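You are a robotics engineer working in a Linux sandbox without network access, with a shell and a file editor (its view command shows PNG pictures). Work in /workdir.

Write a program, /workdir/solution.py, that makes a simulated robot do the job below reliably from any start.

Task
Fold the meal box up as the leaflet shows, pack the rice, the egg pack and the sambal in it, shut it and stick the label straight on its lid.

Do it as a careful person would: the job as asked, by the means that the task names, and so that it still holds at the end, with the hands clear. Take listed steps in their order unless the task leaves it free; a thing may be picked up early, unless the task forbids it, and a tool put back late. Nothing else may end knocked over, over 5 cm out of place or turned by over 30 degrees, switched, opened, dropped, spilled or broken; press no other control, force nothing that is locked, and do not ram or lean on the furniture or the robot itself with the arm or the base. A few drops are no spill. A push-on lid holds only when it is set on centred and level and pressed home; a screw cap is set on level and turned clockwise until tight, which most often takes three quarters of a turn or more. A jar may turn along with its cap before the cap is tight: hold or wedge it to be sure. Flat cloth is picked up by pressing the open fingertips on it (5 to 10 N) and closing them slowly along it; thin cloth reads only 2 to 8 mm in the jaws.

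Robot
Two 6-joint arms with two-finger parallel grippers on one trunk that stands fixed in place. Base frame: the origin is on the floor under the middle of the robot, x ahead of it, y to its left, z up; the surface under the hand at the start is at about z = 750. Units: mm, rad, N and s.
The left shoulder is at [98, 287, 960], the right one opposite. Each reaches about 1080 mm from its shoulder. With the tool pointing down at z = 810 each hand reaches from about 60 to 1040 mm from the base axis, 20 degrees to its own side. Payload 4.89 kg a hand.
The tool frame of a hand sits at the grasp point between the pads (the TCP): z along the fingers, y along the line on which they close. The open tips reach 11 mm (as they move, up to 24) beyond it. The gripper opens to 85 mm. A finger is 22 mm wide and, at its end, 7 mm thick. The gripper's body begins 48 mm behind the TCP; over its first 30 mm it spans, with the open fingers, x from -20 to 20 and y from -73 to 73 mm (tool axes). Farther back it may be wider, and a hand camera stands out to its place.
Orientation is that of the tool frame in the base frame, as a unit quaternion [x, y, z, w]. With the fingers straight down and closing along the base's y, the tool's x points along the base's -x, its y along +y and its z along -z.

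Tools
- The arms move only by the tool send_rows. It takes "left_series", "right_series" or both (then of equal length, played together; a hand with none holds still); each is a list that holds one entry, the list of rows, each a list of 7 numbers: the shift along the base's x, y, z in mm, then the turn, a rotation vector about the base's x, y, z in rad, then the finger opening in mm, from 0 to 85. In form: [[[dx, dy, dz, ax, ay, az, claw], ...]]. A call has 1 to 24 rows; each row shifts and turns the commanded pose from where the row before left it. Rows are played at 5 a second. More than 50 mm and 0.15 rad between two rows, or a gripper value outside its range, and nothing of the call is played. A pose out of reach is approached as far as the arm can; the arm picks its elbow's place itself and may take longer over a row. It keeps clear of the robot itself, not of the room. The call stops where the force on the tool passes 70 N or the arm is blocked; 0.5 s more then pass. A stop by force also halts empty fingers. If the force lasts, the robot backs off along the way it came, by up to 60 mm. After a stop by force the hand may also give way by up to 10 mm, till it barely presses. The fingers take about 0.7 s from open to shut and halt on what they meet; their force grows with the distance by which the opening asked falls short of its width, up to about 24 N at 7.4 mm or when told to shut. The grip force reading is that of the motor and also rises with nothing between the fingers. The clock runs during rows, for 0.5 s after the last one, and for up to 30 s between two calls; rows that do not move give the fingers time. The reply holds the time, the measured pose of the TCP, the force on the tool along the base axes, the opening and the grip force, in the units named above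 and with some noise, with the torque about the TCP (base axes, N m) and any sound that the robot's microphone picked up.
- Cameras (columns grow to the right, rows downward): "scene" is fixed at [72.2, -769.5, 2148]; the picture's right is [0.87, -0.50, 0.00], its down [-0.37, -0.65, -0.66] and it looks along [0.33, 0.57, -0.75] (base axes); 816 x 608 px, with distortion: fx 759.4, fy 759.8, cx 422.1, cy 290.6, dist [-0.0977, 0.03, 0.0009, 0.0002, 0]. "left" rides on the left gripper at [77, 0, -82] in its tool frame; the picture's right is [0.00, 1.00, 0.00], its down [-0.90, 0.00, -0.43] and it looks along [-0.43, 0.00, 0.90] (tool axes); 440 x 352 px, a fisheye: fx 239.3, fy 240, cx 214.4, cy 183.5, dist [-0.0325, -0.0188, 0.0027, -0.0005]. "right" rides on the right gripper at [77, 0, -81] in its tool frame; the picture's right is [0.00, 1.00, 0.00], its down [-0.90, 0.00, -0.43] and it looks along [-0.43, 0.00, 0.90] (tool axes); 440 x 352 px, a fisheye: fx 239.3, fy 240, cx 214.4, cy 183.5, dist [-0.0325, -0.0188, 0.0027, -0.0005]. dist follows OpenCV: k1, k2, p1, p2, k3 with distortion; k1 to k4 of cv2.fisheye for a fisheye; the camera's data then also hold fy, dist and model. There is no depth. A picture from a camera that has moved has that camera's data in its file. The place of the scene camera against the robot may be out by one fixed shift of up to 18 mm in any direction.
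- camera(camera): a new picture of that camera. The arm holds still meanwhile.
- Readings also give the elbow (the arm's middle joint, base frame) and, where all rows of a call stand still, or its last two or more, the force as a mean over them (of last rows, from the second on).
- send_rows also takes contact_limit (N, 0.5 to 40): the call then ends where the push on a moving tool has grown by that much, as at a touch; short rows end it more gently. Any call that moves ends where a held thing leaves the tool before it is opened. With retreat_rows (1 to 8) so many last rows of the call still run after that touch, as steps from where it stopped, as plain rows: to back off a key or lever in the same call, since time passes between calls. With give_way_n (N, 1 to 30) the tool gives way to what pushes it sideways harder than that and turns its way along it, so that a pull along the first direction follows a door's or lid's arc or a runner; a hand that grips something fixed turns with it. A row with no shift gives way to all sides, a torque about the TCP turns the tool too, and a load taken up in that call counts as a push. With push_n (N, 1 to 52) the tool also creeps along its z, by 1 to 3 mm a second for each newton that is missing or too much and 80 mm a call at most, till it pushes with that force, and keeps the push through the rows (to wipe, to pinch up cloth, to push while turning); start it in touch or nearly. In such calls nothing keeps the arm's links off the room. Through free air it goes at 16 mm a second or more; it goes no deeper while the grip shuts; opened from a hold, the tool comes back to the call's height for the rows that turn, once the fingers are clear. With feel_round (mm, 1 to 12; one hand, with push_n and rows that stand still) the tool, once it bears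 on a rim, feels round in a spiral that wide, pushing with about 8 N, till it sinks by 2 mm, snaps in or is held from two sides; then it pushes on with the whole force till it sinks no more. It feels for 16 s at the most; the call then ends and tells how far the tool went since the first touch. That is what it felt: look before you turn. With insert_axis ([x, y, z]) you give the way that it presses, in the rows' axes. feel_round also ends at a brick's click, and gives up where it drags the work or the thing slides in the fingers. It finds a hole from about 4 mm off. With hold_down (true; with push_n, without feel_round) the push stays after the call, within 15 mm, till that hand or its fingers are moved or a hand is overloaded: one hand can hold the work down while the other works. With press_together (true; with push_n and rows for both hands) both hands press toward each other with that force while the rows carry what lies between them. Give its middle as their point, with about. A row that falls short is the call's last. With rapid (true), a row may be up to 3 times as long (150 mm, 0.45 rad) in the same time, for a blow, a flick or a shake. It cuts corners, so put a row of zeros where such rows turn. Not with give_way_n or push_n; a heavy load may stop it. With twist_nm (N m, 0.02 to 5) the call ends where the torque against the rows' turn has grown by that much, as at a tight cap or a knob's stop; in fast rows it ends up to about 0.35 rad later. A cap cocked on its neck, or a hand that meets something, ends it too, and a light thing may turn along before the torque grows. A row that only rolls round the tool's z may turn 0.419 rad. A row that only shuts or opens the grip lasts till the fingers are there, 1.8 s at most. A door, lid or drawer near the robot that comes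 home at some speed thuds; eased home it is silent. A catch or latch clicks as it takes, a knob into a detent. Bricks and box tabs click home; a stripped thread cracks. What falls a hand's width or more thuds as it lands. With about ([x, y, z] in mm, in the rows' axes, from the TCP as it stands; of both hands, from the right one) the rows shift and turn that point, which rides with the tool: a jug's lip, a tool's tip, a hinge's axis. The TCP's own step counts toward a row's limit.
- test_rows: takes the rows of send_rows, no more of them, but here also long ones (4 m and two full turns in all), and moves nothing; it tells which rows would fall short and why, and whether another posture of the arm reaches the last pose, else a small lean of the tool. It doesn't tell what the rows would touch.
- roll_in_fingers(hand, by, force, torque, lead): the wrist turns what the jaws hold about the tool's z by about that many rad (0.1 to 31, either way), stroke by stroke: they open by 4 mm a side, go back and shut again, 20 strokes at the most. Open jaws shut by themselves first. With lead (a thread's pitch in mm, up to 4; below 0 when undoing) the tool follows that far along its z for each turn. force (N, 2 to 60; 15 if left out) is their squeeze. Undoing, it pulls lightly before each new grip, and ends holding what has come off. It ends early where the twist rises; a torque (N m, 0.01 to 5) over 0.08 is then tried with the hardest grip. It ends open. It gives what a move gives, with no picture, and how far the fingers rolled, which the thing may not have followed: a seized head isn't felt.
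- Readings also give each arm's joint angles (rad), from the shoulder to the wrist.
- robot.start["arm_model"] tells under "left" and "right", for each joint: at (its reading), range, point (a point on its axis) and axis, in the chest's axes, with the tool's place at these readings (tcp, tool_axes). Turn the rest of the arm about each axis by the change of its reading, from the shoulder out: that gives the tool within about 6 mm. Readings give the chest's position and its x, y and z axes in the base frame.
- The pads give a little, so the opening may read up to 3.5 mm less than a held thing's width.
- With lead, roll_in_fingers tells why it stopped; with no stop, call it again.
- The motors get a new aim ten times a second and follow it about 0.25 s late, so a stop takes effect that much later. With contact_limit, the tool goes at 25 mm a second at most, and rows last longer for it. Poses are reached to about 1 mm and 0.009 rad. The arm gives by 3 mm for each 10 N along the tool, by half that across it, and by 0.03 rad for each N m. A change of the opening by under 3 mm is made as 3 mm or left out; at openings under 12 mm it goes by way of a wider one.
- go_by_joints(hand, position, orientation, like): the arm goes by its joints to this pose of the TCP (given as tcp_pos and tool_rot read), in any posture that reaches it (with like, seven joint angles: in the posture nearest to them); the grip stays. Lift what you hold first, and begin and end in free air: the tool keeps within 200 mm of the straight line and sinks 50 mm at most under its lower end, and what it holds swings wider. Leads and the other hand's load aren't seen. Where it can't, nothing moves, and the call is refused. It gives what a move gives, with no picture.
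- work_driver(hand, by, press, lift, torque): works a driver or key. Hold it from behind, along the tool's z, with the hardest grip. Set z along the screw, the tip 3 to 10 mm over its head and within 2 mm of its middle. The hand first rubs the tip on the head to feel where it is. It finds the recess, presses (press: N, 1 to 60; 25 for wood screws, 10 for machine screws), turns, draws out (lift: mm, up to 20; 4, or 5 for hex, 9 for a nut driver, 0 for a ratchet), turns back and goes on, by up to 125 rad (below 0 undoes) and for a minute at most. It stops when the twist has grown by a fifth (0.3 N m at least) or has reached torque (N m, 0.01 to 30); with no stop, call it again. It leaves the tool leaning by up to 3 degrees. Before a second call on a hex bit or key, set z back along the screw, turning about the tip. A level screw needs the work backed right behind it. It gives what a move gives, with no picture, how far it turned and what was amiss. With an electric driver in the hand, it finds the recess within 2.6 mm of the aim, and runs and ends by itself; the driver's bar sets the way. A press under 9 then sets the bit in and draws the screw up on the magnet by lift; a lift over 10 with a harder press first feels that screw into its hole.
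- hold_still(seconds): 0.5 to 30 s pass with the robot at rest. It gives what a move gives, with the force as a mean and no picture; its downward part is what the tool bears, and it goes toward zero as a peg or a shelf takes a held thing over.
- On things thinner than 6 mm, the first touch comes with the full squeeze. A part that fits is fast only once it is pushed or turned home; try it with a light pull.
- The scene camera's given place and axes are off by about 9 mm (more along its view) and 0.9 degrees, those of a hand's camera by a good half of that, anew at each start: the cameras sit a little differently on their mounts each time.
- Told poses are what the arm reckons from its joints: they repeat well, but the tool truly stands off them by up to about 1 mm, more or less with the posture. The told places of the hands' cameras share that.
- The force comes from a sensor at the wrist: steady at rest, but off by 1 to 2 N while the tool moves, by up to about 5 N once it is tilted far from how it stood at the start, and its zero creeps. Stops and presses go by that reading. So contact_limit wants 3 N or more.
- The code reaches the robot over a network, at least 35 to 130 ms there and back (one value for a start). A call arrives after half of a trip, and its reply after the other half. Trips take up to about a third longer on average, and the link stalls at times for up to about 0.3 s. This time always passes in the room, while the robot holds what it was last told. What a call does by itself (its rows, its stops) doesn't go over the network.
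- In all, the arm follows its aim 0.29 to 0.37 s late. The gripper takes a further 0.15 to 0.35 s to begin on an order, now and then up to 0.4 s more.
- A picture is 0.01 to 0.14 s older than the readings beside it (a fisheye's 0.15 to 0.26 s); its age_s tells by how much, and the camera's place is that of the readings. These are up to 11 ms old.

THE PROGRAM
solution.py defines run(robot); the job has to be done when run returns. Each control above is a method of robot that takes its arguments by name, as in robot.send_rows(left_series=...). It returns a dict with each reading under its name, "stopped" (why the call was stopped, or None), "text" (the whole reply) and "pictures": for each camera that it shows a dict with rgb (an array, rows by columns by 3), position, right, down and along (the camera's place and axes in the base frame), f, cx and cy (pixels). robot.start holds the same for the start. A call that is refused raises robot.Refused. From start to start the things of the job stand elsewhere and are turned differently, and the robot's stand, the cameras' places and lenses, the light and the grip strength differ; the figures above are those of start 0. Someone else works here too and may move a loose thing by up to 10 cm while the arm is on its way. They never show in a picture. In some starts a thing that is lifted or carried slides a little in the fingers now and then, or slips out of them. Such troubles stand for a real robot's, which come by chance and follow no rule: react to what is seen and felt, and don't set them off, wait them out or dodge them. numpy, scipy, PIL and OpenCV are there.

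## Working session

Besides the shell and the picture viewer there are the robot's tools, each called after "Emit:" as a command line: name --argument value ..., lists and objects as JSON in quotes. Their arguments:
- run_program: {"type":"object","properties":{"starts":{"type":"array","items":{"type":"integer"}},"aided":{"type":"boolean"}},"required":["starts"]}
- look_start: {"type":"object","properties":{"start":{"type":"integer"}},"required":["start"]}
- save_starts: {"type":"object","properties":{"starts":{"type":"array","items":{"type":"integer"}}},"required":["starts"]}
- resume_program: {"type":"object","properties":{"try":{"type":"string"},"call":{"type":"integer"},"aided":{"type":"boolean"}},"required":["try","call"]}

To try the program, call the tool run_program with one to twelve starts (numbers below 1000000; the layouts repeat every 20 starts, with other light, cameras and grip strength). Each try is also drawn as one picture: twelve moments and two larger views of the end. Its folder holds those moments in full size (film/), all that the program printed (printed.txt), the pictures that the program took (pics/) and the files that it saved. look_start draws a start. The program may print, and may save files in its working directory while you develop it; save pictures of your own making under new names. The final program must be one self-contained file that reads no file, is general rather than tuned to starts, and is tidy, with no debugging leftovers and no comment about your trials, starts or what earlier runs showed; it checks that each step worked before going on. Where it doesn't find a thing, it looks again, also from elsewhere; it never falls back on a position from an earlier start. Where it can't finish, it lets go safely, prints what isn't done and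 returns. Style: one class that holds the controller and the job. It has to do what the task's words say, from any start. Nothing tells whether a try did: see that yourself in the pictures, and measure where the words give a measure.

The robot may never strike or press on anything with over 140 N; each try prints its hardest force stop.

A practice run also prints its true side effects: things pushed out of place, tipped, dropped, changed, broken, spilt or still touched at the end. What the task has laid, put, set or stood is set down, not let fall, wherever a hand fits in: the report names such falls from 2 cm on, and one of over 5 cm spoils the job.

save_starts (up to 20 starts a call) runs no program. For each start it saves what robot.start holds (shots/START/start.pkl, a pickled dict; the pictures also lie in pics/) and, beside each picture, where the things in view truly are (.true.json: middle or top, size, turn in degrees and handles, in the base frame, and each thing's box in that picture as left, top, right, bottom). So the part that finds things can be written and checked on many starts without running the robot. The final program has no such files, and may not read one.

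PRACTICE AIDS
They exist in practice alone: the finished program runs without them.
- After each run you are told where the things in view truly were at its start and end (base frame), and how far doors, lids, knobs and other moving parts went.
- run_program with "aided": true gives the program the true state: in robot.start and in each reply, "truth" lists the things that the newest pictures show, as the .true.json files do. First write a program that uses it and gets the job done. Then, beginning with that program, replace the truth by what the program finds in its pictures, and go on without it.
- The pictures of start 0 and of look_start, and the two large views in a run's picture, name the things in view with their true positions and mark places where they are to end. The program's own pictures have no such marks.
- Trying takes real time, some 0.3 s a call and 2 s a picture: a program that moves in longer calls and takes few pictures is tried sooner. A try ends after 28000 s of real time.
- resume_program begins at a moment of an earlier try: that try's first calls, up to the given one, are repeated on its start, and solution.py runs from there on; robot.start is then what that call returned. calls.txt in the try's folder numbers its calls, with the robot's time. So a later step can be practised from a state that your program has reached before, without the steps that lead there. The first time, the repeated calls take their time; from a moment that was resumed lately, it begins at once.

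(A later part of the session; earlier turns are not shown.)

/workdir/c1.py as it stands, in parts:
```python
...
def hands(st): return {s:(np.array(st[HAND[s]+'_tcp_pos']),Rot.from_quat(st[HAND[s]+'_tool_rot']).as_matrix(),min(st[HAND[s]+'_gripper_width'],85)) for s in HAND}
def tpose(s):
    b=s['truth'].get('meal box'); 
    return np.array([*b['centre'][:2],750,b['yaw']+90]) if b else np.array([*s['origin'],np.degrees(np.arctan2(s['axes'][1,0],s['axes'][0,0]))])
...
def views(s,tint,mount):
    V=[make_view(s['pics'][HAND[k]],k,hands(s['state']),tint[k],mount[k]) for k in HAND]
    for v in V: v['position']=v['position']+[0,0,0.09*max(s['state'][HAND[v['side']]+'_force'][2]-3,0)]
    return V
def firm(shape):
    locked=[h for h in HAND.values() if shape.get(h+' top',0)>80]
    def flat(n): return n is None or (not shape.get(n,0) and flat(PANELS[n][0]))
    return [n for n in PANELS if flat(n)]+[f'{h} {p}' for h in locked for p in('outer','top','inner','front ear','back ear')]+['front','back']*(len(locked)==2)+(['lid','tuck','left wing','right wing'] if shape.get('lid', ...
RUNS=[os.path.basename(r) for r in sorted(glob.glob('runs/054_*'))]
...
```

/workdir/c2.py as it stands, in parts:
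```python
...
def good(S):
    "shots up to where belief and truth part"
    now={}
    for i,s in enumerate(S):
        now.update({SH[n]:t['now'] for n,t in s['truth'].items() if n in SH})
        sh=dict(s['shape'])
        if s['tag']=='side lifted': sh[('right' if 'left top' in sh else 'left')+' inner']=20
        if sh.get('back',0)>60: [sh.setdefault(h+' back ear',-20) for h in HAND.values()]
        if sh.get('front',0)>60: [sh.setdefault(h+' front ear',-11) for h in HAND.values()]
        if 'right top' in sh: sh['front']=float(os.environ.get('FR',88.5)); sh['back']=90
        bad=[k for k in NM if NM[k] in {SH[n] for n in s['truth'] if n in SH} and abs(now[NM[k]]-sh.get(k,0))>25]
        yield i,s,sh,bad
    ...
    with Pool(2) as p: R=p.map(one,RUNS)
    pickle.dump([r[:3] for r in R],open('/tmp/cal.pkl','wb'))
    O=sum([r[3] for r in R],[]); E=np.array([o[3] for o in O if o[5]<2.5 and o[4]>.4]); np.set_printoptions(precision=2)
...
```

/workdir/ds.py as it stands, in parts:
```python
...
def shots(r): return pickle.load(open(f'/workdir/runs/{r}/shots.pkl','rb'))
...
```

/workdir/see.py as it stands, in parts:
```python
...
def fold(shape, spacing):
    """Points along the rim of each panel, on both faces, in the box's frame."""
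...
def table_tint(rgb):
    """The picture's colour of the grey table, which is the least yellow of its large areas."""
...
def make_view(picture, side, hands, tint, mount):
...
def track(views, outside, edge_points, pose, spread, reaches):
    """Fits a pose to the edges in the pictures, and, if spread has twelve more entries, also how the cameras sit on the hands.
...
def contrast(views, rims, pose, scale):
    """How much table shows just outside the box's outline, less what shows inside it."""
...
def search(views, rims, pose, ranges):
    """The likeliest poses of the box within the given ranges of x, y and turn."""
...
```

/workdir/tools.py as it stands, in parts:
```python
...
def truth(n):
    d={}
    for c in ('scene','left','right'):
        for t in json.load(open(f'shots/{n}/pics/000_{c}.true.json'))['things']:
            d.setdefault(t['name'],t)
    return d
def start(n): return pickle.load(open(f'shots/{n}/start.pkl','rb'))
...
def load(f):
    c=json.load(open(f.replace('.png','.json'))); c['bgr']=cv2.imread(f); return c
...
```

```bash
cd /workdir && sed -n 424,462p job.py; cat tools.py; ls runs | tail -15; for r in runs/054_*; do echo $r; tail -1 $r/log.txt | cut -c1-200; done
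```

```text
    def roll_side(self, side):
        start = np.array([0, side * (247.5 + 14), 0])
        r = tool(45 * side, left=-8 * side, near=5)
        self.approach(lambda: {-side: [self.at([-25, -150 * side, 150], r), self.at([-15, -40 * side, 120], r)], side: [self.at(start + [0, 0, 130], tool())]})
        self.move({-side: [self.at([-3, -28 * side, 6], r)]})
        self.hold(-side, 28)
        self.note('held')
        self.locate()
        self.move({side: [self.at(start + [0, 0, 3], tool())]}, rest=1)
        self.catch_edge(side, [0, -side, 0], 12)
        way = [self.by(side, [0, -side * 77 * (1 - cos(a)), 75 * sin(a)]) for a in (2, *range(5, 58, 4))]
        self.move({side: way})
        self.note('side lift')
        self.withdraw(side, [0, 42 * side, -10])
        self.shape[HAND[side] + ' inner'] = 20
        self.note('side lifted')
        self.locate()

        def fingertip(s, z, lean, opening, finger):
            r = tool(0, left=lean * side, near=np.interp(lean, [10, 35], [4, 0]))
            return self.at(np.array([0, side * s, z]) + 3.3 * r[:, 2], r, opening, across=finger * side * (opening / 2 + 3.5))

        def pusher(slope, lead=0.0):
            s, z = np.add(chain([WALL, 6.9], [0, slope / 5]), beside(slope, 69.3, 69.3 * sin(slope) - 22, 22))
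            return self.at([0, side * (HALF_V + s - lead), max(z, 5)], tool(0, left=22 * side))

        def roller(slope, lean, opening):
            return fingertip(175 + 51 * cos(slope) + 7 * sin(slope), 7 + 51 * sin(slope) - 7 * cos(slope), lean, opening, -1)

        def lifter(angle, radius, off, lean, opening):
            return fingertip(HALF_V + radius * cos(angle) + off * sin(angle), CARD / 2 + radius * sin(angle) - off * cos(angle), lean, opening, 1)

        def astride(z, near, opening):
            return self.at([0, side * (99.7 - max(opening, 9.5) / 2), z], tool(0, near=near), opening)

        self.move({side: [pusher(20, -12)]})
        way = [pusher(a) for a in (20, 28, 38, 50)]
        way += [roller(*p) for p in ((62, 22, 24), (72, 22, 24), (85, 25, 24), (100, 29, 30), (115, 35, 38), (130, 40, 46))]
import json,pickle,numpy as np,cv2
def truth(n):
    d={}
    for c in ('scene','left','right'):
        for t in json.load(open(f'shots/{n}/pics/000_{c}.true.json'))['things']:
            d.setdefault(t['name'],t)
    return d
def start(n): return pickle.load(open(f'shots/{n}/start.pkl','rb'))
def project(cam,P):
    P=np.asarray(P,float); d=P-np.array(cam['position'])
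    x=d@np.array(cam['right']); y=d@np.array(cam['down']); z=d@np.array(cam['along'])
    k=cam['dist']
    if cam['model']=='fisheye':
        r=np.hypot(x,y)+1e-9; t=np.arctan2(r,z)
        td=t*(1+k[0]*t**2+k[1]*t**4+k[2]*t**6+k[3]*t**8)
        u=td*x/r; v=td*y/r
    else:
        a=x/z;b=y/z;r2=a*a+b*b
        g=1+k[0]*r2+k[1]*r2**2+k[4]*r2**3
        u=a*g+2*k[2]*a*b+k[3]*(r2+2*a*a); v=b*g+k[2]*(r2+2*b*b)+2*k[3]*a*b
    return np.stack([cam['f']*u+cam['cx'],cam['fy']*v+cam['cy']],-1)
def load(f):
    c=json.load(open(f.replace('.png','.json'))); c['bgr']=cv2.imread(f); return c
def rect(cam,o,ex,ey,w,h,s=1.0,img=None):
    u,v=np.meshgrid(np.arange(int(w*s))/s,np.arange(int(h*s))/s)
    P=np.array(o,float)+u[...,None]*np.array(ex)+v[...,None]*np.array(ey)
    m=project(cam,P).astype(np.float32)
    return cv2.remap(cam['bgr'] if img is None else img,m[...,0],m[...,1],cv2.INTER_CUBIC)
def grid(ims,n):
    ims=list(ims); ims+=[ims[0]*0]*(-len(ims)%n)
    return np.vstack([np.hstack(ims[i:i+n]) for i in range(0,len(ims),n)])
def sheet(run,cams=('left','right'),n=3,k=1.0,sel=None,flip=True,out='v/a.png'):
    import glob,os
    fs=[f for f in sorted(glob.glob(f'runs/{run}*/pics/*.png')) if f[:-4].split('_')[-1] in cams]
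    if sel is not None: fs=fs[sel] if isinstance(sel,slice) else [fs[i] for i in sel]
    ims=[]
    for f in fs:
        a=cv2.resize(cv2.imread(f),None,fx=k,fy=k,interpolation=cv2.INTER_CUBIC)
        if flip and 'scene' not in f: a=np.ascontiguousarray(a[::-1,::-1])
        cv2.putText(a,os.path.basename(f)[:-4],(4,16),0,0.5,(0,255,255),1); ims.append(a)
    cv2.imwrite(out,grid(ims,n))
def crops(run,cam,box,k=3,n=4,sel=None,out='v/a.png'):
    import glob,os
    fs=[f for f in sorted(glob.glob(f'runs/{run}*/pics/*_{cam}.png'))]
    if sel is not None: fs=fs[sel]
    ims=[]
    for f in fs:
        a=cv2.imread(f)
        if cam!='scene': a=a[::-1,::-1]
        a=a[box[1]:box[3],box[0]:box[2]]
        a=(255*(a/255.)**0.6).astype(np.uint8)
        a=cv2.resize(np.ascontiguousarray(a),None,fx=k,fy=k,interpolation=cv2.INTER_CUBIC); cv2.putText(a,os.path.basename(f)[:-4],(4,16),0,0.5,(0,255,255),1); ims.append(a)
    cv2.imwrite(out,grid(ims,n))
052_start0
053_start3
054_start0
054_start1
054_start11
054_start13
054_start14
054_start16
054_start18
054_start19
054_start3
054_start6
054_start7
054_start9
055_start13
runs/054_start0
labelled #363 t=569.1 |l [0.1 0.1 210.2] F[-0.1 -0.5 0.2] w85 |r [-9.7 -238. 230.9] F[0.1 -0.2 -0.1] w85 | labe[-57.9 -226.1 192. ] y-18 t90
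runs/054_start1
labelled #360 t=584.7 |l [-0.2 0.4 207.1] F[0.2 0.3 0.5] w85 |r [-10.2 -239.9 230.2] F[-0.8 -0.5 -0.1] w85 | samb[-26.7 -10.3 12. ] y0 t0 labe[1.6 -23. 74. ] y-93 t2
runs/054_start11
labelled #394 t=606.0 |l [-0.6 0.1 206.2] F[-1.1 -0.8 -0.4] w85 |r [-8.7 -239.1 229.5] F[-0.2 0.3 0.9] w85 | lid=92 tuck=87 B=90 rice[15. 55. 13.] y0 t0 egg [20. -52. 13.] y1 t0 samb[-29. -10. 12.] y1
runs/054_start13
labelled #395 t=583.4 |l [-0.2 0.2 210.7] F[-0.9 0. -0.2] w85 |r [-10.2 -239.9 230. ] F[-0.9 0.2 0.9] w85 | Lfe=89 Rout=43 Lout=49 Rin=70 Rbe=84 box[66.9 17.3 58. ] yaw12 tilt72 labe[65.2 -8.6 113. ] 
runs/054_start14
labelled #360 t=564.6 |l [0.1 0.5 206.2] F[-0.2 0.5 0.2] w85 |r [-9.3 -239.2 230.1] F[0.2 0.4 -0.6] w85 | box[0. 0. 0.] yaw-1 tilt0 rice[16. 55. 13.] y-4 t0 egg [20. -51. 13.] y1 t0 samb[-29. -8. 12.]
runs/054_start16
labelled #363 t=565.0 |l [-0.5 0.7 210. ] F[0.7 -0. -0.1] w85 |r [-9.2 -241. 230.3] F[1.2 0.8 -0.3] w85 | labe[-65.9 -212.3 198. ] y-82 t109
runs/054_start18
labelled #393 t=630.0 |l [0. 0.4 209.8] F[0.2 -0.8 -0.5] w85 |r [-9. -240.2 231. ] F[-0.6 0.2 -0.7] w85 | Rin=87 Rtop=26 labe[-63.1 -202.9 205. ] y-89 t110
runs/054_start19
labelled #371 t=561.0 |l [-0.2 0.6 207.1] F[-0.8 0.6 -0.8] w85 |r [-9.6 -240.2 228.7] F[-0.9 -0.1 -1. ] w85 | lid=59 tuck=64 box[-12.7 -40.8 0. ] yaw-1 tilt0 rice[3.2 12.9 13. ] y178 t0 egg [8.3 -95.2
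runs/054_start3
labelled #379 t=575.2 |l [0.5 -0.1 210.1] F[-0.1 -0.4 -0.4] w85 |r [-9.3 -239.9 229.6] F[1. -0.1 -0.9] w85 | box[-1.1 -11.1 0. ] yaw2 tilt0 labe[11.8 -44.7 3. ] y-84 t180
runs/054_start6
labelled #394 t=608.2 |l [-0.4 0.3 210.2] F[0.3 0.1 0. ] w85 |r [-25.6 -228. 260.3] F[0.3 0.5 -0.1] w85 | 
runs/054_start7
labelled #387 t=610.3 |l [-0.5 0.4 206.5] F[-0.3 0. -0.1] w85 |r [-9.7 -240.2 230.3] F[0.8 1.5 -0.3] w85 | Lin=94 box[-1.3 -4.3 0. ] yaw-1 tilt0 rice[12.3 50.9 13. ] y177 t0 samb[-29.3 -12.3 12. ] y17
runs/054_start9
labelled #365 t=566.0 |l [-0.1 1.4 209.8] F[-0.7 0.2 0.1] w85 |r [-10.7 -239.9 230.3] F[-0.7 -0.1 -0.2] w85 | box[-0.4 -6. 1. ] yaw2 tilt0 rice[13.5 50.2 14. ] y-1 t0 egg [22.1 -56.7 14. ] y4 t0 samb[
```

```bash
cd /workdir && cat runs/054_start1/log.txt | cut -c1-260
```

```text
base held #32 t=36.2 |l [-21. 0.1 7.7] F[-5.4 -1.2 31.4] w32 |r [243.4 -123.9 110.4] F[-0. -0.3 0.3] w0 | 
     >> ["stopped in row 8 (right hand): the force on the tool changed by as much as was asked; the commanded pose now lies on the row's line, as far along as the tool got"]
landed #37 t=42.4 |r [243.7 -124.1 -0.1] F[-0. -0.4 3.9] w0 | 
edge #38 t=45.0 |r [238. -121.1 0. ] F[7.4 -3. 3.1] w0 | 
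back lift #39 t=49.6 |r [172.8 -121.4 133.4] F[4.4 -0.8 2.9] w0 | Rwing=11 B=40 lid=14
back lifted #40 t=52.4 |r [244.5 -125.2 1.9] F[0.2 0.1 0.3] w0 | Rwing=1 B=10 lid=-1
edge again #41 t=55.0 |r [238.4 -122.5 2.2] F[4.3 -0.3 0.8] w0 | 
back lift 2 #42 t=59.7 |r [76.5 -122.6 151. ] F[1.8 -0.4 -0.1] w0 | Rwing=9 B=82 lid=8
back lifted 2 #43 t=62.1 |r [220.1 -122.8 56.7] F[0.2 -0.1 0.3] w0 | Rwing=1 B=32 lid=0
side held #46 t=69.6 |l [0.7 227.9 1.5] F[-4.4 -1.5 27.7] w83 |r [236.4 -114.1 37.6] F[0.5 0. 0.5] w0 | box[-1.2 0.7 1. ] yaw-0 tilt0
back held #51 t=81.7 |r [-5.3 14.4 35. ] F[-0. -4.5 11.8] w0 | B=154 lid=4 Lbe=-49 Rbe=-49 box[-1.2 0.7 0. ] yaw-0 tilt0
back done #55 t=90.3 |l [-10.2 239.1 230.5] F[-0.2 -1.1 -0.5] w85 |r [-10.3 -239.2 229. ] F[-0.5 -0. 0. ] w85 | Rbe=-21 Lbe=-21 box[-1.2 0.7 0. ] yaw-0 tilt0
tuck held #63 t=97.5 |r [78.6 0. 214.2] F[-0.1 -0. 0.5] w3 | lid=1 B=84
slid #66 t=104.8 |r [-9.6 -239.7 229.3] F[-0.6 -0.2 -0.2] w85 | tuck=1 box[-4. -0.8 0. ] yaw0 tilt0
base held #73 t=110.8 |l [-21.6 -0.1 7.7] F[-5.3 -2.1 30.8] w32 |r [-147.3 -120. 109.8] F[-0.3 0.1 0.3] w0 | B=83
     >> ["stopped in row 8 (right hand): the force on the tool changed by as much as was asked; the commanded pose now lies on the row's line, as far along as the tool got"]
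landed #78 t=116.8 |r [-147.1 -22. -0.1] F[-1.3 -1.2 4.8] w0 | 
edge #79 t=119.4 |r [-138.9 -22.1 0. ] F[-9.9 1. 3.3] w0 | 
front lift #80 t=123.3 |l [-20.2 0.1 7.8] F[-3.4 -2.2 32.2] w31 |r [-113.5 -22.4 54.2] F[-8.5 -1.8 4.2] w0 | F=48
front lifted #81 t=124.5 |r [-144.9 -22.1 41.3] F[0. 0.1 0.4] w0 | F=20
side held #84 t=131.4 |l [1.4 227.7 1. ] F[-3.1 -0.9 27.4] w84 |r [-147.8 50. 7.8] F[-0.4 0.1 0.7] w0 | 
front held #88 t=140.2 |r [-17.3 51. 28.6] F[-4. -1.3 15.3] w0 | F=149 Lfe=-30 box[3.1 0.4 0. ] yaw1 tilt0
front done #92 t=148.8 |l [-9.6 240. 230.3] F[-0.1 -0.4 -0.5] w84 |r [-9.9 -238.8 229.5] F[-0.7 0.2 0.2] w85 | Rfe=-12 Lfe=-12 box[3.1 0.4 0. ] yaw1 tilt0
side held #96 t=154.3 |l [1.6 227.8 0.9] F[-3. -0.2 28.5] w84 | F=85
at ear #102 t=159.6 |r [98.2 -138.3 11.3] F[-1.2 -0.5 -0.6] w0 | 
ear held #104 t=167.4 |r [34.7 -65.6 20.3] F[-2.4 -1.2 -0.2] w0 | Rbe=151 B=78
ear done #105 t=170.0 |r [12.5 -160.3 116.1] F[-1.6 -0.6 -0.9] w0 | Rbe=87
at ear #109 t=173.2 |r [-99.1 -138.5 10.6] F[-1.3 0.1 0.6] w0 | 
ear held #111 t=180.3 |r [-34.3 -66.6 20.7] F[-0.5 -0.8 0.3] w0 | Rfe=152 F=77 B=77 box[2.2 -0.1 1. ] yaw0 tilt0
ear done #112 t=182.8 |r [-44.8 -162.6 116.4] F[-1.2 -0.1 -0.8] w0 | Rfe=87 box[2.2 -0.1 1. ] yaw0 tilt0
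tuck held #122 t=195.8 |l [-10.3 239.6 229.6] F[0.2 -0.1 -0.3] w84 |r [76.6 -0.6 214.4] F[-0.2 0. 0.8] w3 | B=84 box[-1.3 0.5 1. ] yaw0 tilt0
slid #125 t=202.2 |r [-11.8 -239.8 229.7] F[-1. 0.1 0. ] w85 | box[-3.3 1.4 0. ] yaw-0 tilt0
side held #129 t=207.4 |r [-1.4 -227.5 0.7] F[-3.4 -1.4 27.4] w84 | 
at ear #135 t=212.4 |l [98.8 138.9 11.2] F[-0.9 -2.1 -1.1] w0 | 
ear held #137 t=219.3 |l [34.4 66.7 20.9] F[-1.7 -1.6 -0.8] w0 | Lbe=149 B=77
ear done #138 t=222.9 |l [13.2 160.8 116.6] F[-0.8 -2.4 -1.8] w0 | Lbe=85
at ear #142 t=226.0 |l [-98. 138.4 10.9] F[-1.1 -1.3 0.4] w0 | 
ear held #144 t=233.0 |l [-34. 67.5 19.7] F[0.8 -0.9 -0.3] w0 | Lfe=153 F=78 box[2. 0.3 1. ] yaw-1 tilt0
ear done #145 t=235.6 |l [-44.8 163.1 116. ] F[-1.1 -1.8 -1. ] w0 | Lfe=87 box[1. 0.2 1. ] yaw-1 tilt0
side held #151 t=247.0 |l [-10.8 239.6 229.3] F[-0.3 -0.7 -0.5] w85 |r [0.9 -228.4 1.2] F[-2.5 -1.4 27. ] w84 | 
front stood #155 t=252.3 |l [-73. -50.5 56.8] F[-0.9 0.1 0.2] w0 | F=88
back stood #157 t=259.1 |l [68.4 119.4 153.8] F[0.5 -0.4 -0.3] w0 | 
stood #158 t=260.8 |l [122.4 209.5 145.2] F[0.1 -0.8 -0.4] w0 | 
held #167 t=271.7 |l [-1.3 260.9 129.6] F[0.4 0.5 0.4] w0 |r [-2.7 -27.6 4.2] F[-5. -4.1 27.6] w0 | F=86 B=87
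     >> ["stopped in row 7 (left hand): the force on the tool changed by as much as was asked; the commanded pose now lies on the row's line, as far along as the tool got"]
landed #172 t=277.3 |l [-1.1 260.4 -0.1] F[1.5 1.3 2.7] w0 | 
edge #173 t=279.9 |l [-0.9 254.4 0. ] F[1.5 10.9 2.1] w0 | 
side lift #174 t=283.6 |l [-0.5 217.4 63.7] F[1.3 5.3 5.1] w0 | Lin=50 Ltop=12
side lifted #175 t=284.8 |l [-1. 257.7 52.1] F[0.3 0.3 0.1] w0 | Lin=20 Ltop=-1
rolled over #179 t=290.2 |l [0.2 153.8 19.5] F[0.5 0.9 1.8] w50 | Lin=137 Ltop=8 Lout=7
raised #180 t=295.2 |l [0.6 76. 45.7] F[1.2 3.5 2.5] w47 | Lin=124 Ltop=7 Lout=90 Lfe=90 Lbe=90 B=86
holder gone #182 t=298.2 |l [0.3 75.4 44.8] F[-0.3 0.7 1.1] w47 |r [-33.4 -177.7 155.4] F[-0.4 0.1 0.2] w0 | Lin=126 Lout=89 box[-0.6 -2.2 1. ] yaw-0 tilt0
down #183 t=302.4 |l [1.1 95.6 13.1] F[-0.9 2.7 6.1] w9 | Lout=90 Lin=120 Ltop=60
     >> ['heard: click, click']
pressed #184 t=305.2 |l [1.3 95. 8. ] F[-4.5 2.8 43.8] w10 | Lin=88 Ltop=92 F=88 B=88 box[-1. -0.2 1. ] yaw-0 tilt1
opened #185 t=307.1 |l [-0. 94.8 14.4] F[-0.3 0.6 0. ] w50 | 
rolled #186 t=310.4 |l [-10.2 240. 230.5] F[0.3 -0.8 -0.7] w85 |r [-10.7 -240.1 229.6] F[-0.6 0.2 0. ] w85 | 
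held #193 t=317.6 |l [-2.8 28.6 4.1] F[-6.2 1.5 27.8] w0 |r [-0.9 -261.3 129.7] F[-0.1 -0.2 0.4] w0 | 
     >> ["stopped in row 8 (right hand): the force on the tool changed by as much as was asked; the commanded pose now lies on the row's line, as far along as the tool got"]
landed #198 t=324.3 |r [-0.1 -260.9 0. ] F[0.9 -0.1 2.8] w0 | 
edge #199 t=326.9 |r [-0.7 -253.4 0. ] F[1.1 -11.6 3.6] w0 | 
side lift #200 t=330.6 |r [-0.7 -217. 63.4] F[-0.7 -5. 6.2] w0 | Rin=50 Rtop=11
side lifted #201 t=331.8 |r [-0.2 -257.1 51.8] F[-0.2 0.1 0.1] w0 | Rin=20 Rtop=-1
rolled over #205 t=337.2 |r [-0.3 -153.2 19.9] F[-0.9 -2. -0.1] w50 | Rin=137 Rtop=8 Rout=7
raised #206 t=342.4 |l [-3. 28.5 4.1] F[-4.5 1.4 27.1] w0 |r [-0. -75.5 46.1] F[-0.1 -0.3 2.2] w49 | Rin=124 Rtop=6 Rout=90 Rfe=90 Rbe=90
holder gone #208 t=345.3 |l [-34.4 177.7 154.5] F[-0.1 -0.2 -0.2] w0 | 
down #209 t=349.2 |r [0.4 -93.5 14.5] F[1. 0.9 8.1] w9 | Rin=120 Rtop=60
     >> ['heard: click, click']
pressed #210 t=351.9 |r [0.6 -93.8 7.9] F[-6.2 -3.1 42.8] w9 | Rin=88 Rtop=92 F=89 B=89 Ltop=91 box[0.8 1.2 1. ] yaw-0 tilt1
opened #211 t=353.8 |r [-0.4 -94.8 15.4] F[-0.7 0.1 0.7] w50 | 
rolled #212 t=357.2 |l [-9.9 239.6 229.7] F[-0. -0.8 -1. ] w85 |r [-10. -239.7 230.4] F[-0.4 -0.4 -0.1] w85 | 
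at rice #221 t=361.9 |l [0.2 369.2 18.7] F[-0.4 -1.2 0.2] w68 | lid=0
gripped #222 t=364.4 |l [0.4 367.3 12.3] F[-0.2 -1.1 0.1] w48 | 
placed #226 t=371.1 |l [14.6 53.2 17.3] F[0.2 1.4 0.3] w48 | rice[14.6 50.7 23. ] y-0 t22
packed #228 t=375.5 |l [-40.7 0.4 190.6] F[0.4 0.4 -0.3] w85 | rice[14.2 52.7 13. ] y1 t0
at egg pack #238 t=383.7 |l [85.5 378.7 18.8] F[-0.3 -0.7 0.3] w66 | 
gripped #239 t=386.2 |l [85.7 376.7 12.6] F[-0.2 -0.4 0.4] w48 | 
placed #243 t=393.1 |l [20. -50.4 16.9] F[-0.9 -0.8 -0.3] w48 | egg [20.5 -48. 22. ] y-0 t22
packed #245 t=397.5 |l [-39.7 0.9 189.9] F[0. 0.3 -0.4] w85 | egg [20.9 -49.9 13. ] y-0 t0
at sambal #255 t=405.5 |l [165.4 384.9 18. ] F[0.3 0.4 0.5] w65 | 
gripped #256 t=408.0 |l [165.5 384.9 12.1] F[0.1 0.5 0.7] w47 | samb[165.8 383.7 18. ] y-84 t0
placed #260 t=414.8 |l [-28.7 -9.5 8.4] F[-0.1 0.4 0.4] w47 | egg [21.3 -51.9 13. ] y2 t0 samb[-27.7 -9.5 14. ] y-1 t0
packed #262 t=419.2 |l [-39.2 0.9 189.9] F[-0.2 0.4 -0.1] w85 | rice[14.8 54.8 13. ] y-1 t0 samb[-27.7 -9.5 12. ] y-1 t0
tuck held #272 t=431.8 |l [-9.5 241.2 230.3] F[-0.6 -0.3 -0.1] w85 |r [64.6 0.9 220. ] F[0.5 -0.7 5.9] w3 | tuck=-0 lid=-1
wing #276 t=439.5 |l [32.8 58.1 134.7] F[-2.2 -0.6 -1.7] w0 |r [65.1 0.7 220. ] F[0.7 -1.2 9. ] w3 | Lwing=151 lid=-2 box[-2. -0.4 1. ] yaw1 tilt0 rice[12.8 54.5 13. ] y-0 t0 egg [21.5 -52.9 14. ] y3 t0 samb[-28.5 -10.6 13. ] y-0 t0
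wing done #279 t=448.6 |l [-9.8 241.4 229.7] F[-0.2 -0.5 -0.1] w85 | Lwing=86 box[-2. -0.4 0. ] yaw-0 tilt0 egg [21.5 -52.9 13. ] y3 t0
tuck held #290 t=463.4 |l [64.8 2.2 218.7] F[0.3 0.9 9. ] w3 |r [-9.9 -240.1 226.8] F[-0.2 -0.4 -0.1] w85 | lid=-1 samb[-26.5 -10.3 12. ] y-0 t0
wing #294 t=471.2 |r [31.8 -56.6 131.4] F[-2. -2. -1.] w0 | Rwing=149 egg [23.4 -52.5 14. ] y3 t0 samb[-26.5 -10.3 13. ] y-0 t0
wing done #297 t=480.3 |r [-10.2 -240.8 226.3] F[-0.4 -0.2 -0.5] w85 | Rwing=85 Rtop=91 egg [23.4 -52.5 13. ] y3 t0 samb[-26.5 -10.3 12. ] y-0 t0
tuck #300 t=483.3 |l [46.1 1.9 197.3] F[-2.2 1.1 12.2] w3 | tuck=81 lid=2 box[5.3 -1. 3. ] yaw-0 tilt2 rice[21.1 54. 15. ] y-1 t2 egg [27.6 -52.7 15. ] y2 t2 samb[-21.4 -10.3 16. ] y-0 t2
tuck done #304 t=491.9 |l [9. 2.8 245.1] F[-1.6 0.1 0.6] w40 | tuck=45 lid=-0 box[5.3 -1. 0. ] yaw-0 tilt0 rice[20.1 53.8 13. ] y-1 t0 egg [27.6 -52.7 13. ] y2 t0 samb[-21.4 -10.3 12. ] y-0 t0
wall held #308 t=498.8 |l [56.4 14.4 249.3] F[0.1 0.6 0.2] w50 |r [0.7 -104.4 72.4] F[-0.4 -3.4 18. ] w38 | 
lid #311 t=501.1 |l [24.4 14.1 191.1] F[0.4 -0. 4.2] w50 |r [1. -104.3 72.4] F[-1.2 -5.6 19.7] w38 | tuck=79 lid=11 B=90
lid #312 t=502.5 |l [32.7 14.1 162.7] F[-0.5 1.7 4.6] w43 | tuck=118 lid=8
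lid #313 t=505.3 |l [-29.3 13.7 93.8] F[-2.9 -0.1 5.1] w45 |r [0. -103.5 72.4] F[-2.8 -2.3 19.7] w38 | tuck=122 Rtop=94 Rwing=89 lid=63 Rin=86 Lwing=89 box[-4.3 1.2 0. ] yaw2 tilt0 rice[8.3 56.6 13. ] y1 t0 egg [19.9 -50.1 13. ] y4 t0 samb[-30.8 -9.1 12. ] y2 
     >> ['stopped in row 5 (left hand): the held thing left the tool; the commanded pose is now the measured one']
lid #315 t=508.0 |l [-55.5 14.9 76.6] F[0.6 0.7 2.7] w41 | lid=88 tuck=91 box[-4.3 1.2 0. ] yaw2 tilt0 egg [19.7 -49.1 13. ] y4 t0
lid pressed #316 t=510.7 |l [-54. 14.6 71.3] F[1.2 1.1 9.9] w42 | lid=91 tuck=88 box[-4.3 1.2 0. ] yaw2 tilt0
lid shut #319 t=515.9 |l [-9.2 240.8 229.8] F[-0.6 -0.6 0.1] w85 |r [-10.5 -240.2 229.9] F[-0.4 -0.1 -0.1] w85 | box[-4.3 1.2 0. ] yaw2 tilt0
scooped #331 t=526.7 |l [3.4 239.3 229.5] F[-0.3 -0.8 0.2] w85 |r [150.2 -334.5 88.9] F[-1.1 -0.3 -0.2] w30 | labe[147.4 -291.5 82. ] y-50 t0
pinched #332 t=528.7 | labe[147. -288.6 88. ] y-50 t0
turned #333 t=531.1 |r [157.5 -328.6 92. ] F[0.8 -0.6 -1.8] w0 | labe[146.3 -284.6 90. ] y-50 t0
peel #334 t=533.6 |r [160.2 -326.2 107.4] F[0.5 -0.3 0.3] w0 | labe[149.1 -283.2 99. ] y-51 t20
peeled #335 t=535.4 |r [172.7 -315. 192.4] F[0.5 -0.1 0.4] w0 | labe[150.4 -291.1 159. ] y-50 t93
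over lid #336 t=538.6 |l [10.3 40.7 189.5] F[-0.2 -0.3 0.6] w85 |r [-18.9 -55.7 146.8] F[-0.5 -0.1 0.6] w0 | labe[0.6 -23.2 119. ] y-86 t49
laid #339 t=544.0 |r [-29.7 -55.7 86.6] F[-0.5 0.5 0.7] w0 | Rtop=93 labe[4.6 -22.6 85. ] y-93 t2
out #345 t=552.5 |l [16.2 -20.7 77.7] F[-0.7 -0.3 7.4] w24 |r [-54.2 -56.1 97.1] F[-0.1 0.3 0.6] w8 | egg [22.4 -52.1 13. ] y2 t0 labe[1.6 -23. 74. ] y-93 t1
labelled #360 t=584.7 |l [-0.2 0.4 207.1] F[0.2 0.3 0.5] w85 |r [-10.2 -239.9 230.2] F[-0.8 -0.5 -0.1] w85 | samb[-26.7 -10.3 12. ] y0 t0 labe[1.6 -23. 74. ] y-93 t2
```

```bash
cd /workdir && cat > c7.py <<'E'
from c2 import *
import tools
def one(n):
    st=tools.start(n); T=tools.truth(n); b=T['meal box']; t=np.array([*b['centre'][:2],750,b['yaw']+90])
    H=hands(st); V=[]
    for s in HAND:
        p=st['pictures'][HAND[s]]; V.append(make_view(p,s,H,table_tint(p['rgb']),np.zeros(6)))
    rims=fold({},40); t0=time.time()
    P=search(V,rims,np.array([520,20,750,0.]),(220,220,45)); t1=time.time()
    c=[contrast(V,rims,p,4) for p in P]
    return n,H[1][0],H[-1][0],t,P[0]-t,np.round(c),round(contrast(V,rims,t,4)),round(t1-t0,1)
if __name__=='__main__':
    with Pool(2) as p:
        for r in p.imap(one,range(20)): print(*r)
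E
OMP_NUM_THREADS=1 python c7.py
```

```text
0 [ 574.6  429.1 1089.2] [ 560.1  -28.2 1079.9] [505. 119. 750.  -2.] [-5.  -6.2  0.   0.5] [595. 593. 593. 590. 576.] 509 2.1
1 [ 622.1  420.3 1034.7] [ 530.9 -178.4 1040.8] [425. -20. 750. -14.] [-1.   0.8  0.  -1.3] [486. 484. 484. 481. 480.] 467 2.1
2 [ 553.4  372.9 1039.8] [ 552.   -96.3 1090.2] [476. -19. 750. -11.] [-4.8 -9.   0.  -1. ] [592. 584. 584. 584. 582.] 503 2.0
3 [ 618.5  444.4 1071.7] [ 556.9  -65.1 1071.2] [642.  77. 750. -29.] [10.   3.   0.   0.5] [662. 657. 657. 657. 657.] 554 2.0
4 [ 583.1  466.2 1070.1] [ 548.1 -116.7 1019.2] [539.  93. 750.   5.] [ 1.8 -1.8  0.  -0.5] [549. 548. 545. 545. 537.] 541 1.9
5 [ 631.2  427.3 1066.2] [ 588.5 -145.6 1019.3] [585.  34. 750.  13.] [-5.  -6.8  0.   0.5] [621. 621. 621. 621. 621.] 571 2.0
6 [ 498.9  430.1 1001. ] [ 554.6  -81.5 1070.8] [422.  36. 750.   3.] [-6.8  4.   0.  -0.3] [545. 545. 545. 545. 545.] 502 2.0
7 [ 627.   260.8 1001.9] [ 612.4 -209.9 1048.6] [376. -76. 750.   4.] [ 0.8 -4.8  0.  -1. ] [431. 422. 422. 422. 417.] 393 2.0
8 [ 555.9  442.4 1093.5] [ 629.   -82.1 1002.6] [515.  74. 750.   0.] [-7. -6.  0.  0.] [536. 536. 533. 532. 529.] 452 2.0
9 [ 607.5  393.1 1084.3] [ 580.9 -217.8 1009.6] [561. -30. 750.  16.] [-5.   2.   0.   0.5] [548. 548. 548. 548. 545.] 543 2.1
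10 [448.8 388.7 993.4] [ 551.7 -100.5 1002.3] [488.  66. 750. -19.] [ 4.  2.  0. -2.] [518. 518. 517. 517. 510.] 483 2.0
11 [560.9 336.5 993.1] [ 579.3 -212.2 1035.7] [505. -77. 750. -37.] [ 3. -3.  0.  1.] [628. 626. 626. 622. 620.] 614 2.0
12 [ 497.6  334.8 1088.4] [ 556.9  -63.9 1016.9] [535.  25. 750. -10.] [ 0.2  2.2  0.  -0.2] [620. 613. 613. 613. 613.] 617 1.9
13 [ 519.9  461.2 1004. ] [560.7  18.2 993.6] [404. 126. 750.  -7.] [-0.8 -6.   0.   1. ] [497. 488. 488. 466. 466.] 500 2.0
14 [ 641.3  429.3 1043.3] [ 701.6 -223.8  996.3] [546. -25. 750.  27.] [-6.8  0.2  0.   0. ] [509. 508. 505. 501. 477.] 479 1.9
15 [ 546.1  460.7 1079.5] [ 540.6 -147.9 1089. ] [546.  10. 750.   8.] [-2.   6.   0.   0.7] [539. 535. 530. 529. 527.] 492 2.0
16 [ 612.7  320.8 1092.5] [ 535.7 -165.1 1032.2] [612. -19. 750. -31.] [ 4.   3.   0.  -0.5] [548. 548. 548. 548. 542.] 538 2.0
17 [ 536.1  407.3 1034.5] [ 560.4  -20.6 1005.2] [429.  26. 750.   5.] [-0.2 -5.2  0.   1.3] [562. 557. 555. 555. 549.] 562 2.0
18 [ 498.8  255.8 1089.5] [ 541.  -145.2 1061.1] [601. -41. 750.   1.] [-1.8  1.   0.   0.5] [645. 645. 644. 644. 644.] 631 2.0
19 [ 681.5  322.6 1000.2] [ 603.4 -164.  1026.4] [464. -44. 750.  36.] [ 4.  -0.8  0.   0. ] [542. 539. 539. 537. 535.] 492 2.0
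```

```bash
cd /workdir && cat > c8.py <<'E'
from c2 import *
allr=dict(zip(RUNS,pickle.load(open('/tmp/cal.pkl','rb'))))
def ang(V,sh,name,A,pose):
    c=np.array([contrast(V,fold({**sh,name:a},40),pose,2) for a in A]); return A[c.argmax()],c
def one(r):
    x0,tint,mount=allr[r]; S=shots(r); out=[]; now={}; prev=None
    for i,s,sh,bad in good(S):
        now.update({SH[n]:t['now'] for n,t in s['truth'].items() if n in SH})
        if i<8: continue
        tag=s['tag']; names=[]
        if tag=='side held' and sh.get('back')==22: names=[('back',np.arange(0,100,5))]
        elif tag=='back done': names=[('back',np.arange(0,110,5))]
        elif tag=='side held' and sh.get('front')==19: names=[('front',np.arange(0,100,5))]
        elif tag=='front done': names=[('front',np.arange(0,110,5))]
        elif tag=='ear done' and s['state']['left_gripper_width']>80 and s['state']['right_gripper_width']>80 and abs(s['state']['left_tcp_pos'][2]-s['state']['right_tcp_pos'][2])<5: names=[(k,np.arange(-20,110,10)) for k in s['shape'] if 'ear' in k][-2:]
        elif tag=='stood': names=[('front',np.arange(0,110,5)),('back',np.arange(0,110,5))]
        elif tag=='side lifted': names=[([k for k in s['shape'] if 'inner' in k and s['shape'][k]==20][0],np.arange(0,60,5))]
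        elif tag=='rolled': names=[(('right' if 'right top' in sh else 'left')+k,np.arange(0,110,10)) for k in(' outer',' top')]
        elif tag=='wing done': names=[([k for k in s['shape'] if 'wing' in k][-1],np.arange(0,110,10))]
        elif tag=='tuck done': names=[('tuck',np.arange(0,110,10))]
        elif tag=='lid shut': names=[('lid',np.arange(0,95,5))]
        if tag==prev and tag not in('ear done',): continue
        prev=tag
        if names:
            t=tpose(s); t[2]=x0[2]; V=views(s,tint,mount)
            p,sup,d=track(V,'table',partial(silhouette,fold(sh,6),firm(sh)),t,[15,15,0,5],(12,6,3,3))
            if sup<.4: p=t
            for n,A in names:
                a,c=ang(V,sh,n,A,p)
                out.append((tag,n.replace('left ','').replace('right ',''),r[9:],a,now[NM[n]],round(c.max()-c[0]),len(bad)))
    return out
if __name__=='__main__':
    with Pool(2) as p: O=sum(p.map(one,RUNS),[])
    for k in dict.fromkeys(o[:2] for o in O):
        print(k,' '.join(f"{o[2]}:{o[3]}/{o[4]:.0f}({o[5]}){'*'*(o[6]>0)}" for o in O if o[:2]==k))
E
time OMP_NUM_THREADS=1 python c8.py
```

```text
('side held', 'back') 0:0/-0(0) 1:30/-0(1376) 11:35/-0(1492) 13:30/30(1386) 14:30/-0(735) 16:30/-0(1102) 18:0/0(0) 19:30/-0(1008) 3:0/0(0) 6:35/27(1642) 7:25/27(1384) 9:30/-0(877)
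('back done', 'back') 0:0/-0(0) 1:85/-0(2839) 11:90/-0(2969) 13:85/30(2964) 14:85/-0(2865) 16:90/-0(2975) 18:0/0(0) 19:85/-0(2790) 3:0/0(0) 6:85/27(2948) 7:90/27(2796) 9:90/-0(3224)
('side held', 'front') 0:10/19(557) 1:5/20(87) 11:15/19(807) 13:10/19(884) 14:15/20(664) 16:0/0(0) 18:0/0(0) 19:0/0(0) 3:20/20(997) 6:15/19(995) 7:10/19(787) 9:10/19(688)
('front done', 'front') 0:85/19(1264) 1:85/20(1303) 11:85/19(1265) 13:85/19(1278) 14:85/20(1309) 16:5/0(14) 18:0/0(0) 19:5/0(10) 3:85/20(1220) 6:85/19(1298) 7:85/19(1320) 9:85/19(1333)
('ear done', 'back ear') 0:-20/0(0)* 1:100/87(128) 1:60/85(134) 11:70/84(140) 11:50/86(154)* 13:80/84(128) 13:80/85(122) 14:60/83(134) 14:50/86(133) 16:70/84(92) 16:-20/-20(0)* 18:-10/0(1)* 18:-20/0(0)* 19:60/86(95) 19:50/86(122) 3:-20/0(0) 3:-20/0(0)* 6:70/84(143) 7:70/86(139) 7:50/-24(136) 9:70/84(140) 9:-20/-20(0)*
('ear done', 'front ear') 0:60/87(84)* 1:60/87(75) 1:70/87(83) 11:80/88(77) 11:0/2(67)* 13:40/86(96) 13:10/90(92) 14:60/87(99) 14:40/86(97) 16:-10/0(3) 16:-20/1(0)* 18:-20/0(0)* 18:-10/0(7)* 19:-20/0(0) 19:-10/1(12) 3:50/87(106) 3:70/86(105)* 6:70/86(97) 7:70/87(97) 7:50/86(96) 9:70/88(91) 9:60/88(97)*
('stood', 'front') 0:75/75(827)* 1:85/78(1150) 11:85/86(1017)* 13:85/77(1051) 14:85/76(1080) 16:0/0(0)* 18:0/0(0)* 19:0/0(0) 3:85/77(1048)* 6:75/77(489) 7:85/78(1130) 9:85/76(1094)*
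('stood', 'back') 0:0/-0(0)* 1:90/84(2534) 11:90/76(2709)* 13:85/76(2690) 14:90/76(2525) 16:90/82(2543)* 18:0/-0(0)* 19:85/76(2506) 3:0/-0(0)* 6:75/84(2365) 7:90/77(2694) 9:90/82(2224)*
('side lifted', 'inner') 0:0/0(0)* 0:15/20(135)* 1:15/20(93) 1:15/20(210) 11:0/0(0) 11:15/20(212)* 13:15/20(117) 13:20/20(226)* 14:20/19(257) 14:15/20(126) 16:20/21(172)* 16:20/20(272)* 18:15/20(86)* 18:20/20(354)* 19:15/20(142)* 19:20/21(223)* 3:20/21(150)* 3:15/20(230)* 6:0/0(0) 6:15/20(248)* 7:20/20(174) 7:20/20(214) 9:20/21(203) 9:20/20(405)*
('rolled', 'outer') 0:0/0(0)* 0:90/90(788)* 1:100/90(743) 1:100/90(782) 11:30/0(1)* 11:90/90(795)* 13:50/51(531)* 13:100/51(838)* 14:90/90(779) 14:90/90(757) 16:100/49(589)* 16:50/51(555)* 18:50/48(469)* 18:50/48(713)* 19:90/90(704) 19:90/90(704) 3:90/90(736)* 3:90/90(777)* 6:0/0(0)* 6:50/50(685)* 7:90/90(759) 7:90/90(792) 9:90/90(810) 9:50/50(616)*
('rolled', 'top') 0:20/-0(16)* 0:40/87(30)* 1:60/92(55) 1:50/92(28) 11:40/-0(24)* 11:50/92(29)* 13:0/32(0)* 13:70/34(7)* 14:60/89(35) 14:70/92(35) 16:0/13(0)* 16:100/11(8)* 18:100/14(4)* 18:30/27(1)* 19:50/93(30) 19:40/88(29) 3:70/91(58)* 3:60/88(29)* 6:60/-0(41)* 6:100/15(51)* 7:70/86(42) 7:60/89(33) 9:60/88(17) 9:100/10(25)*
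('wing done', 'wing') 0:70/0(62)* 0:90/1(50)* 1:80/86(206) 1:90/85(232) 11:80/83(128) 11:90/86(195) 13:90/0(48)* 13:30/1(37)* 14:80/84(233) 14:90/87(216) 16:0/0(0)* 16:0/0(0)* 18:90/1(52)* 18:20/1(98)* 19:80/87(172) 19:90/86(189) 3:0/0(0)* 3:100/0(1338)* 6:0/1(0)* 6:0/1(0)* 7:90/86(236) 7:80/86(187) 9:0/1(0)* 9:0/-0(0)*
('tuck done', 'tuck') 0:50/0(2494)* 1:40/45(1611) 11:40/44(1230) 13:60/2(5789)* 14:40/45(1262) 16:50/-0(28)* 18:50/0(1942)* 19:40/45(999) 3:20/0(607)* 6:0/-22(0)* 7:50/40(894) 9:50/1(214)*
('lid shut', 'lid') 0:90/-0(861)* 1:90/-0(1034) 11:85/1(1063)* 13:90/-0(383)* 14:90/-1(978) 16:55/5(477)* 18:75/0(717)* 19:55/-1(912) 3:90/0(947)* 6:90/-1(764)* 7:85/-1(1163) 9:90/4(706)*
real	0m11.009s
user	0m20.251s
sys	0m0.858s
```

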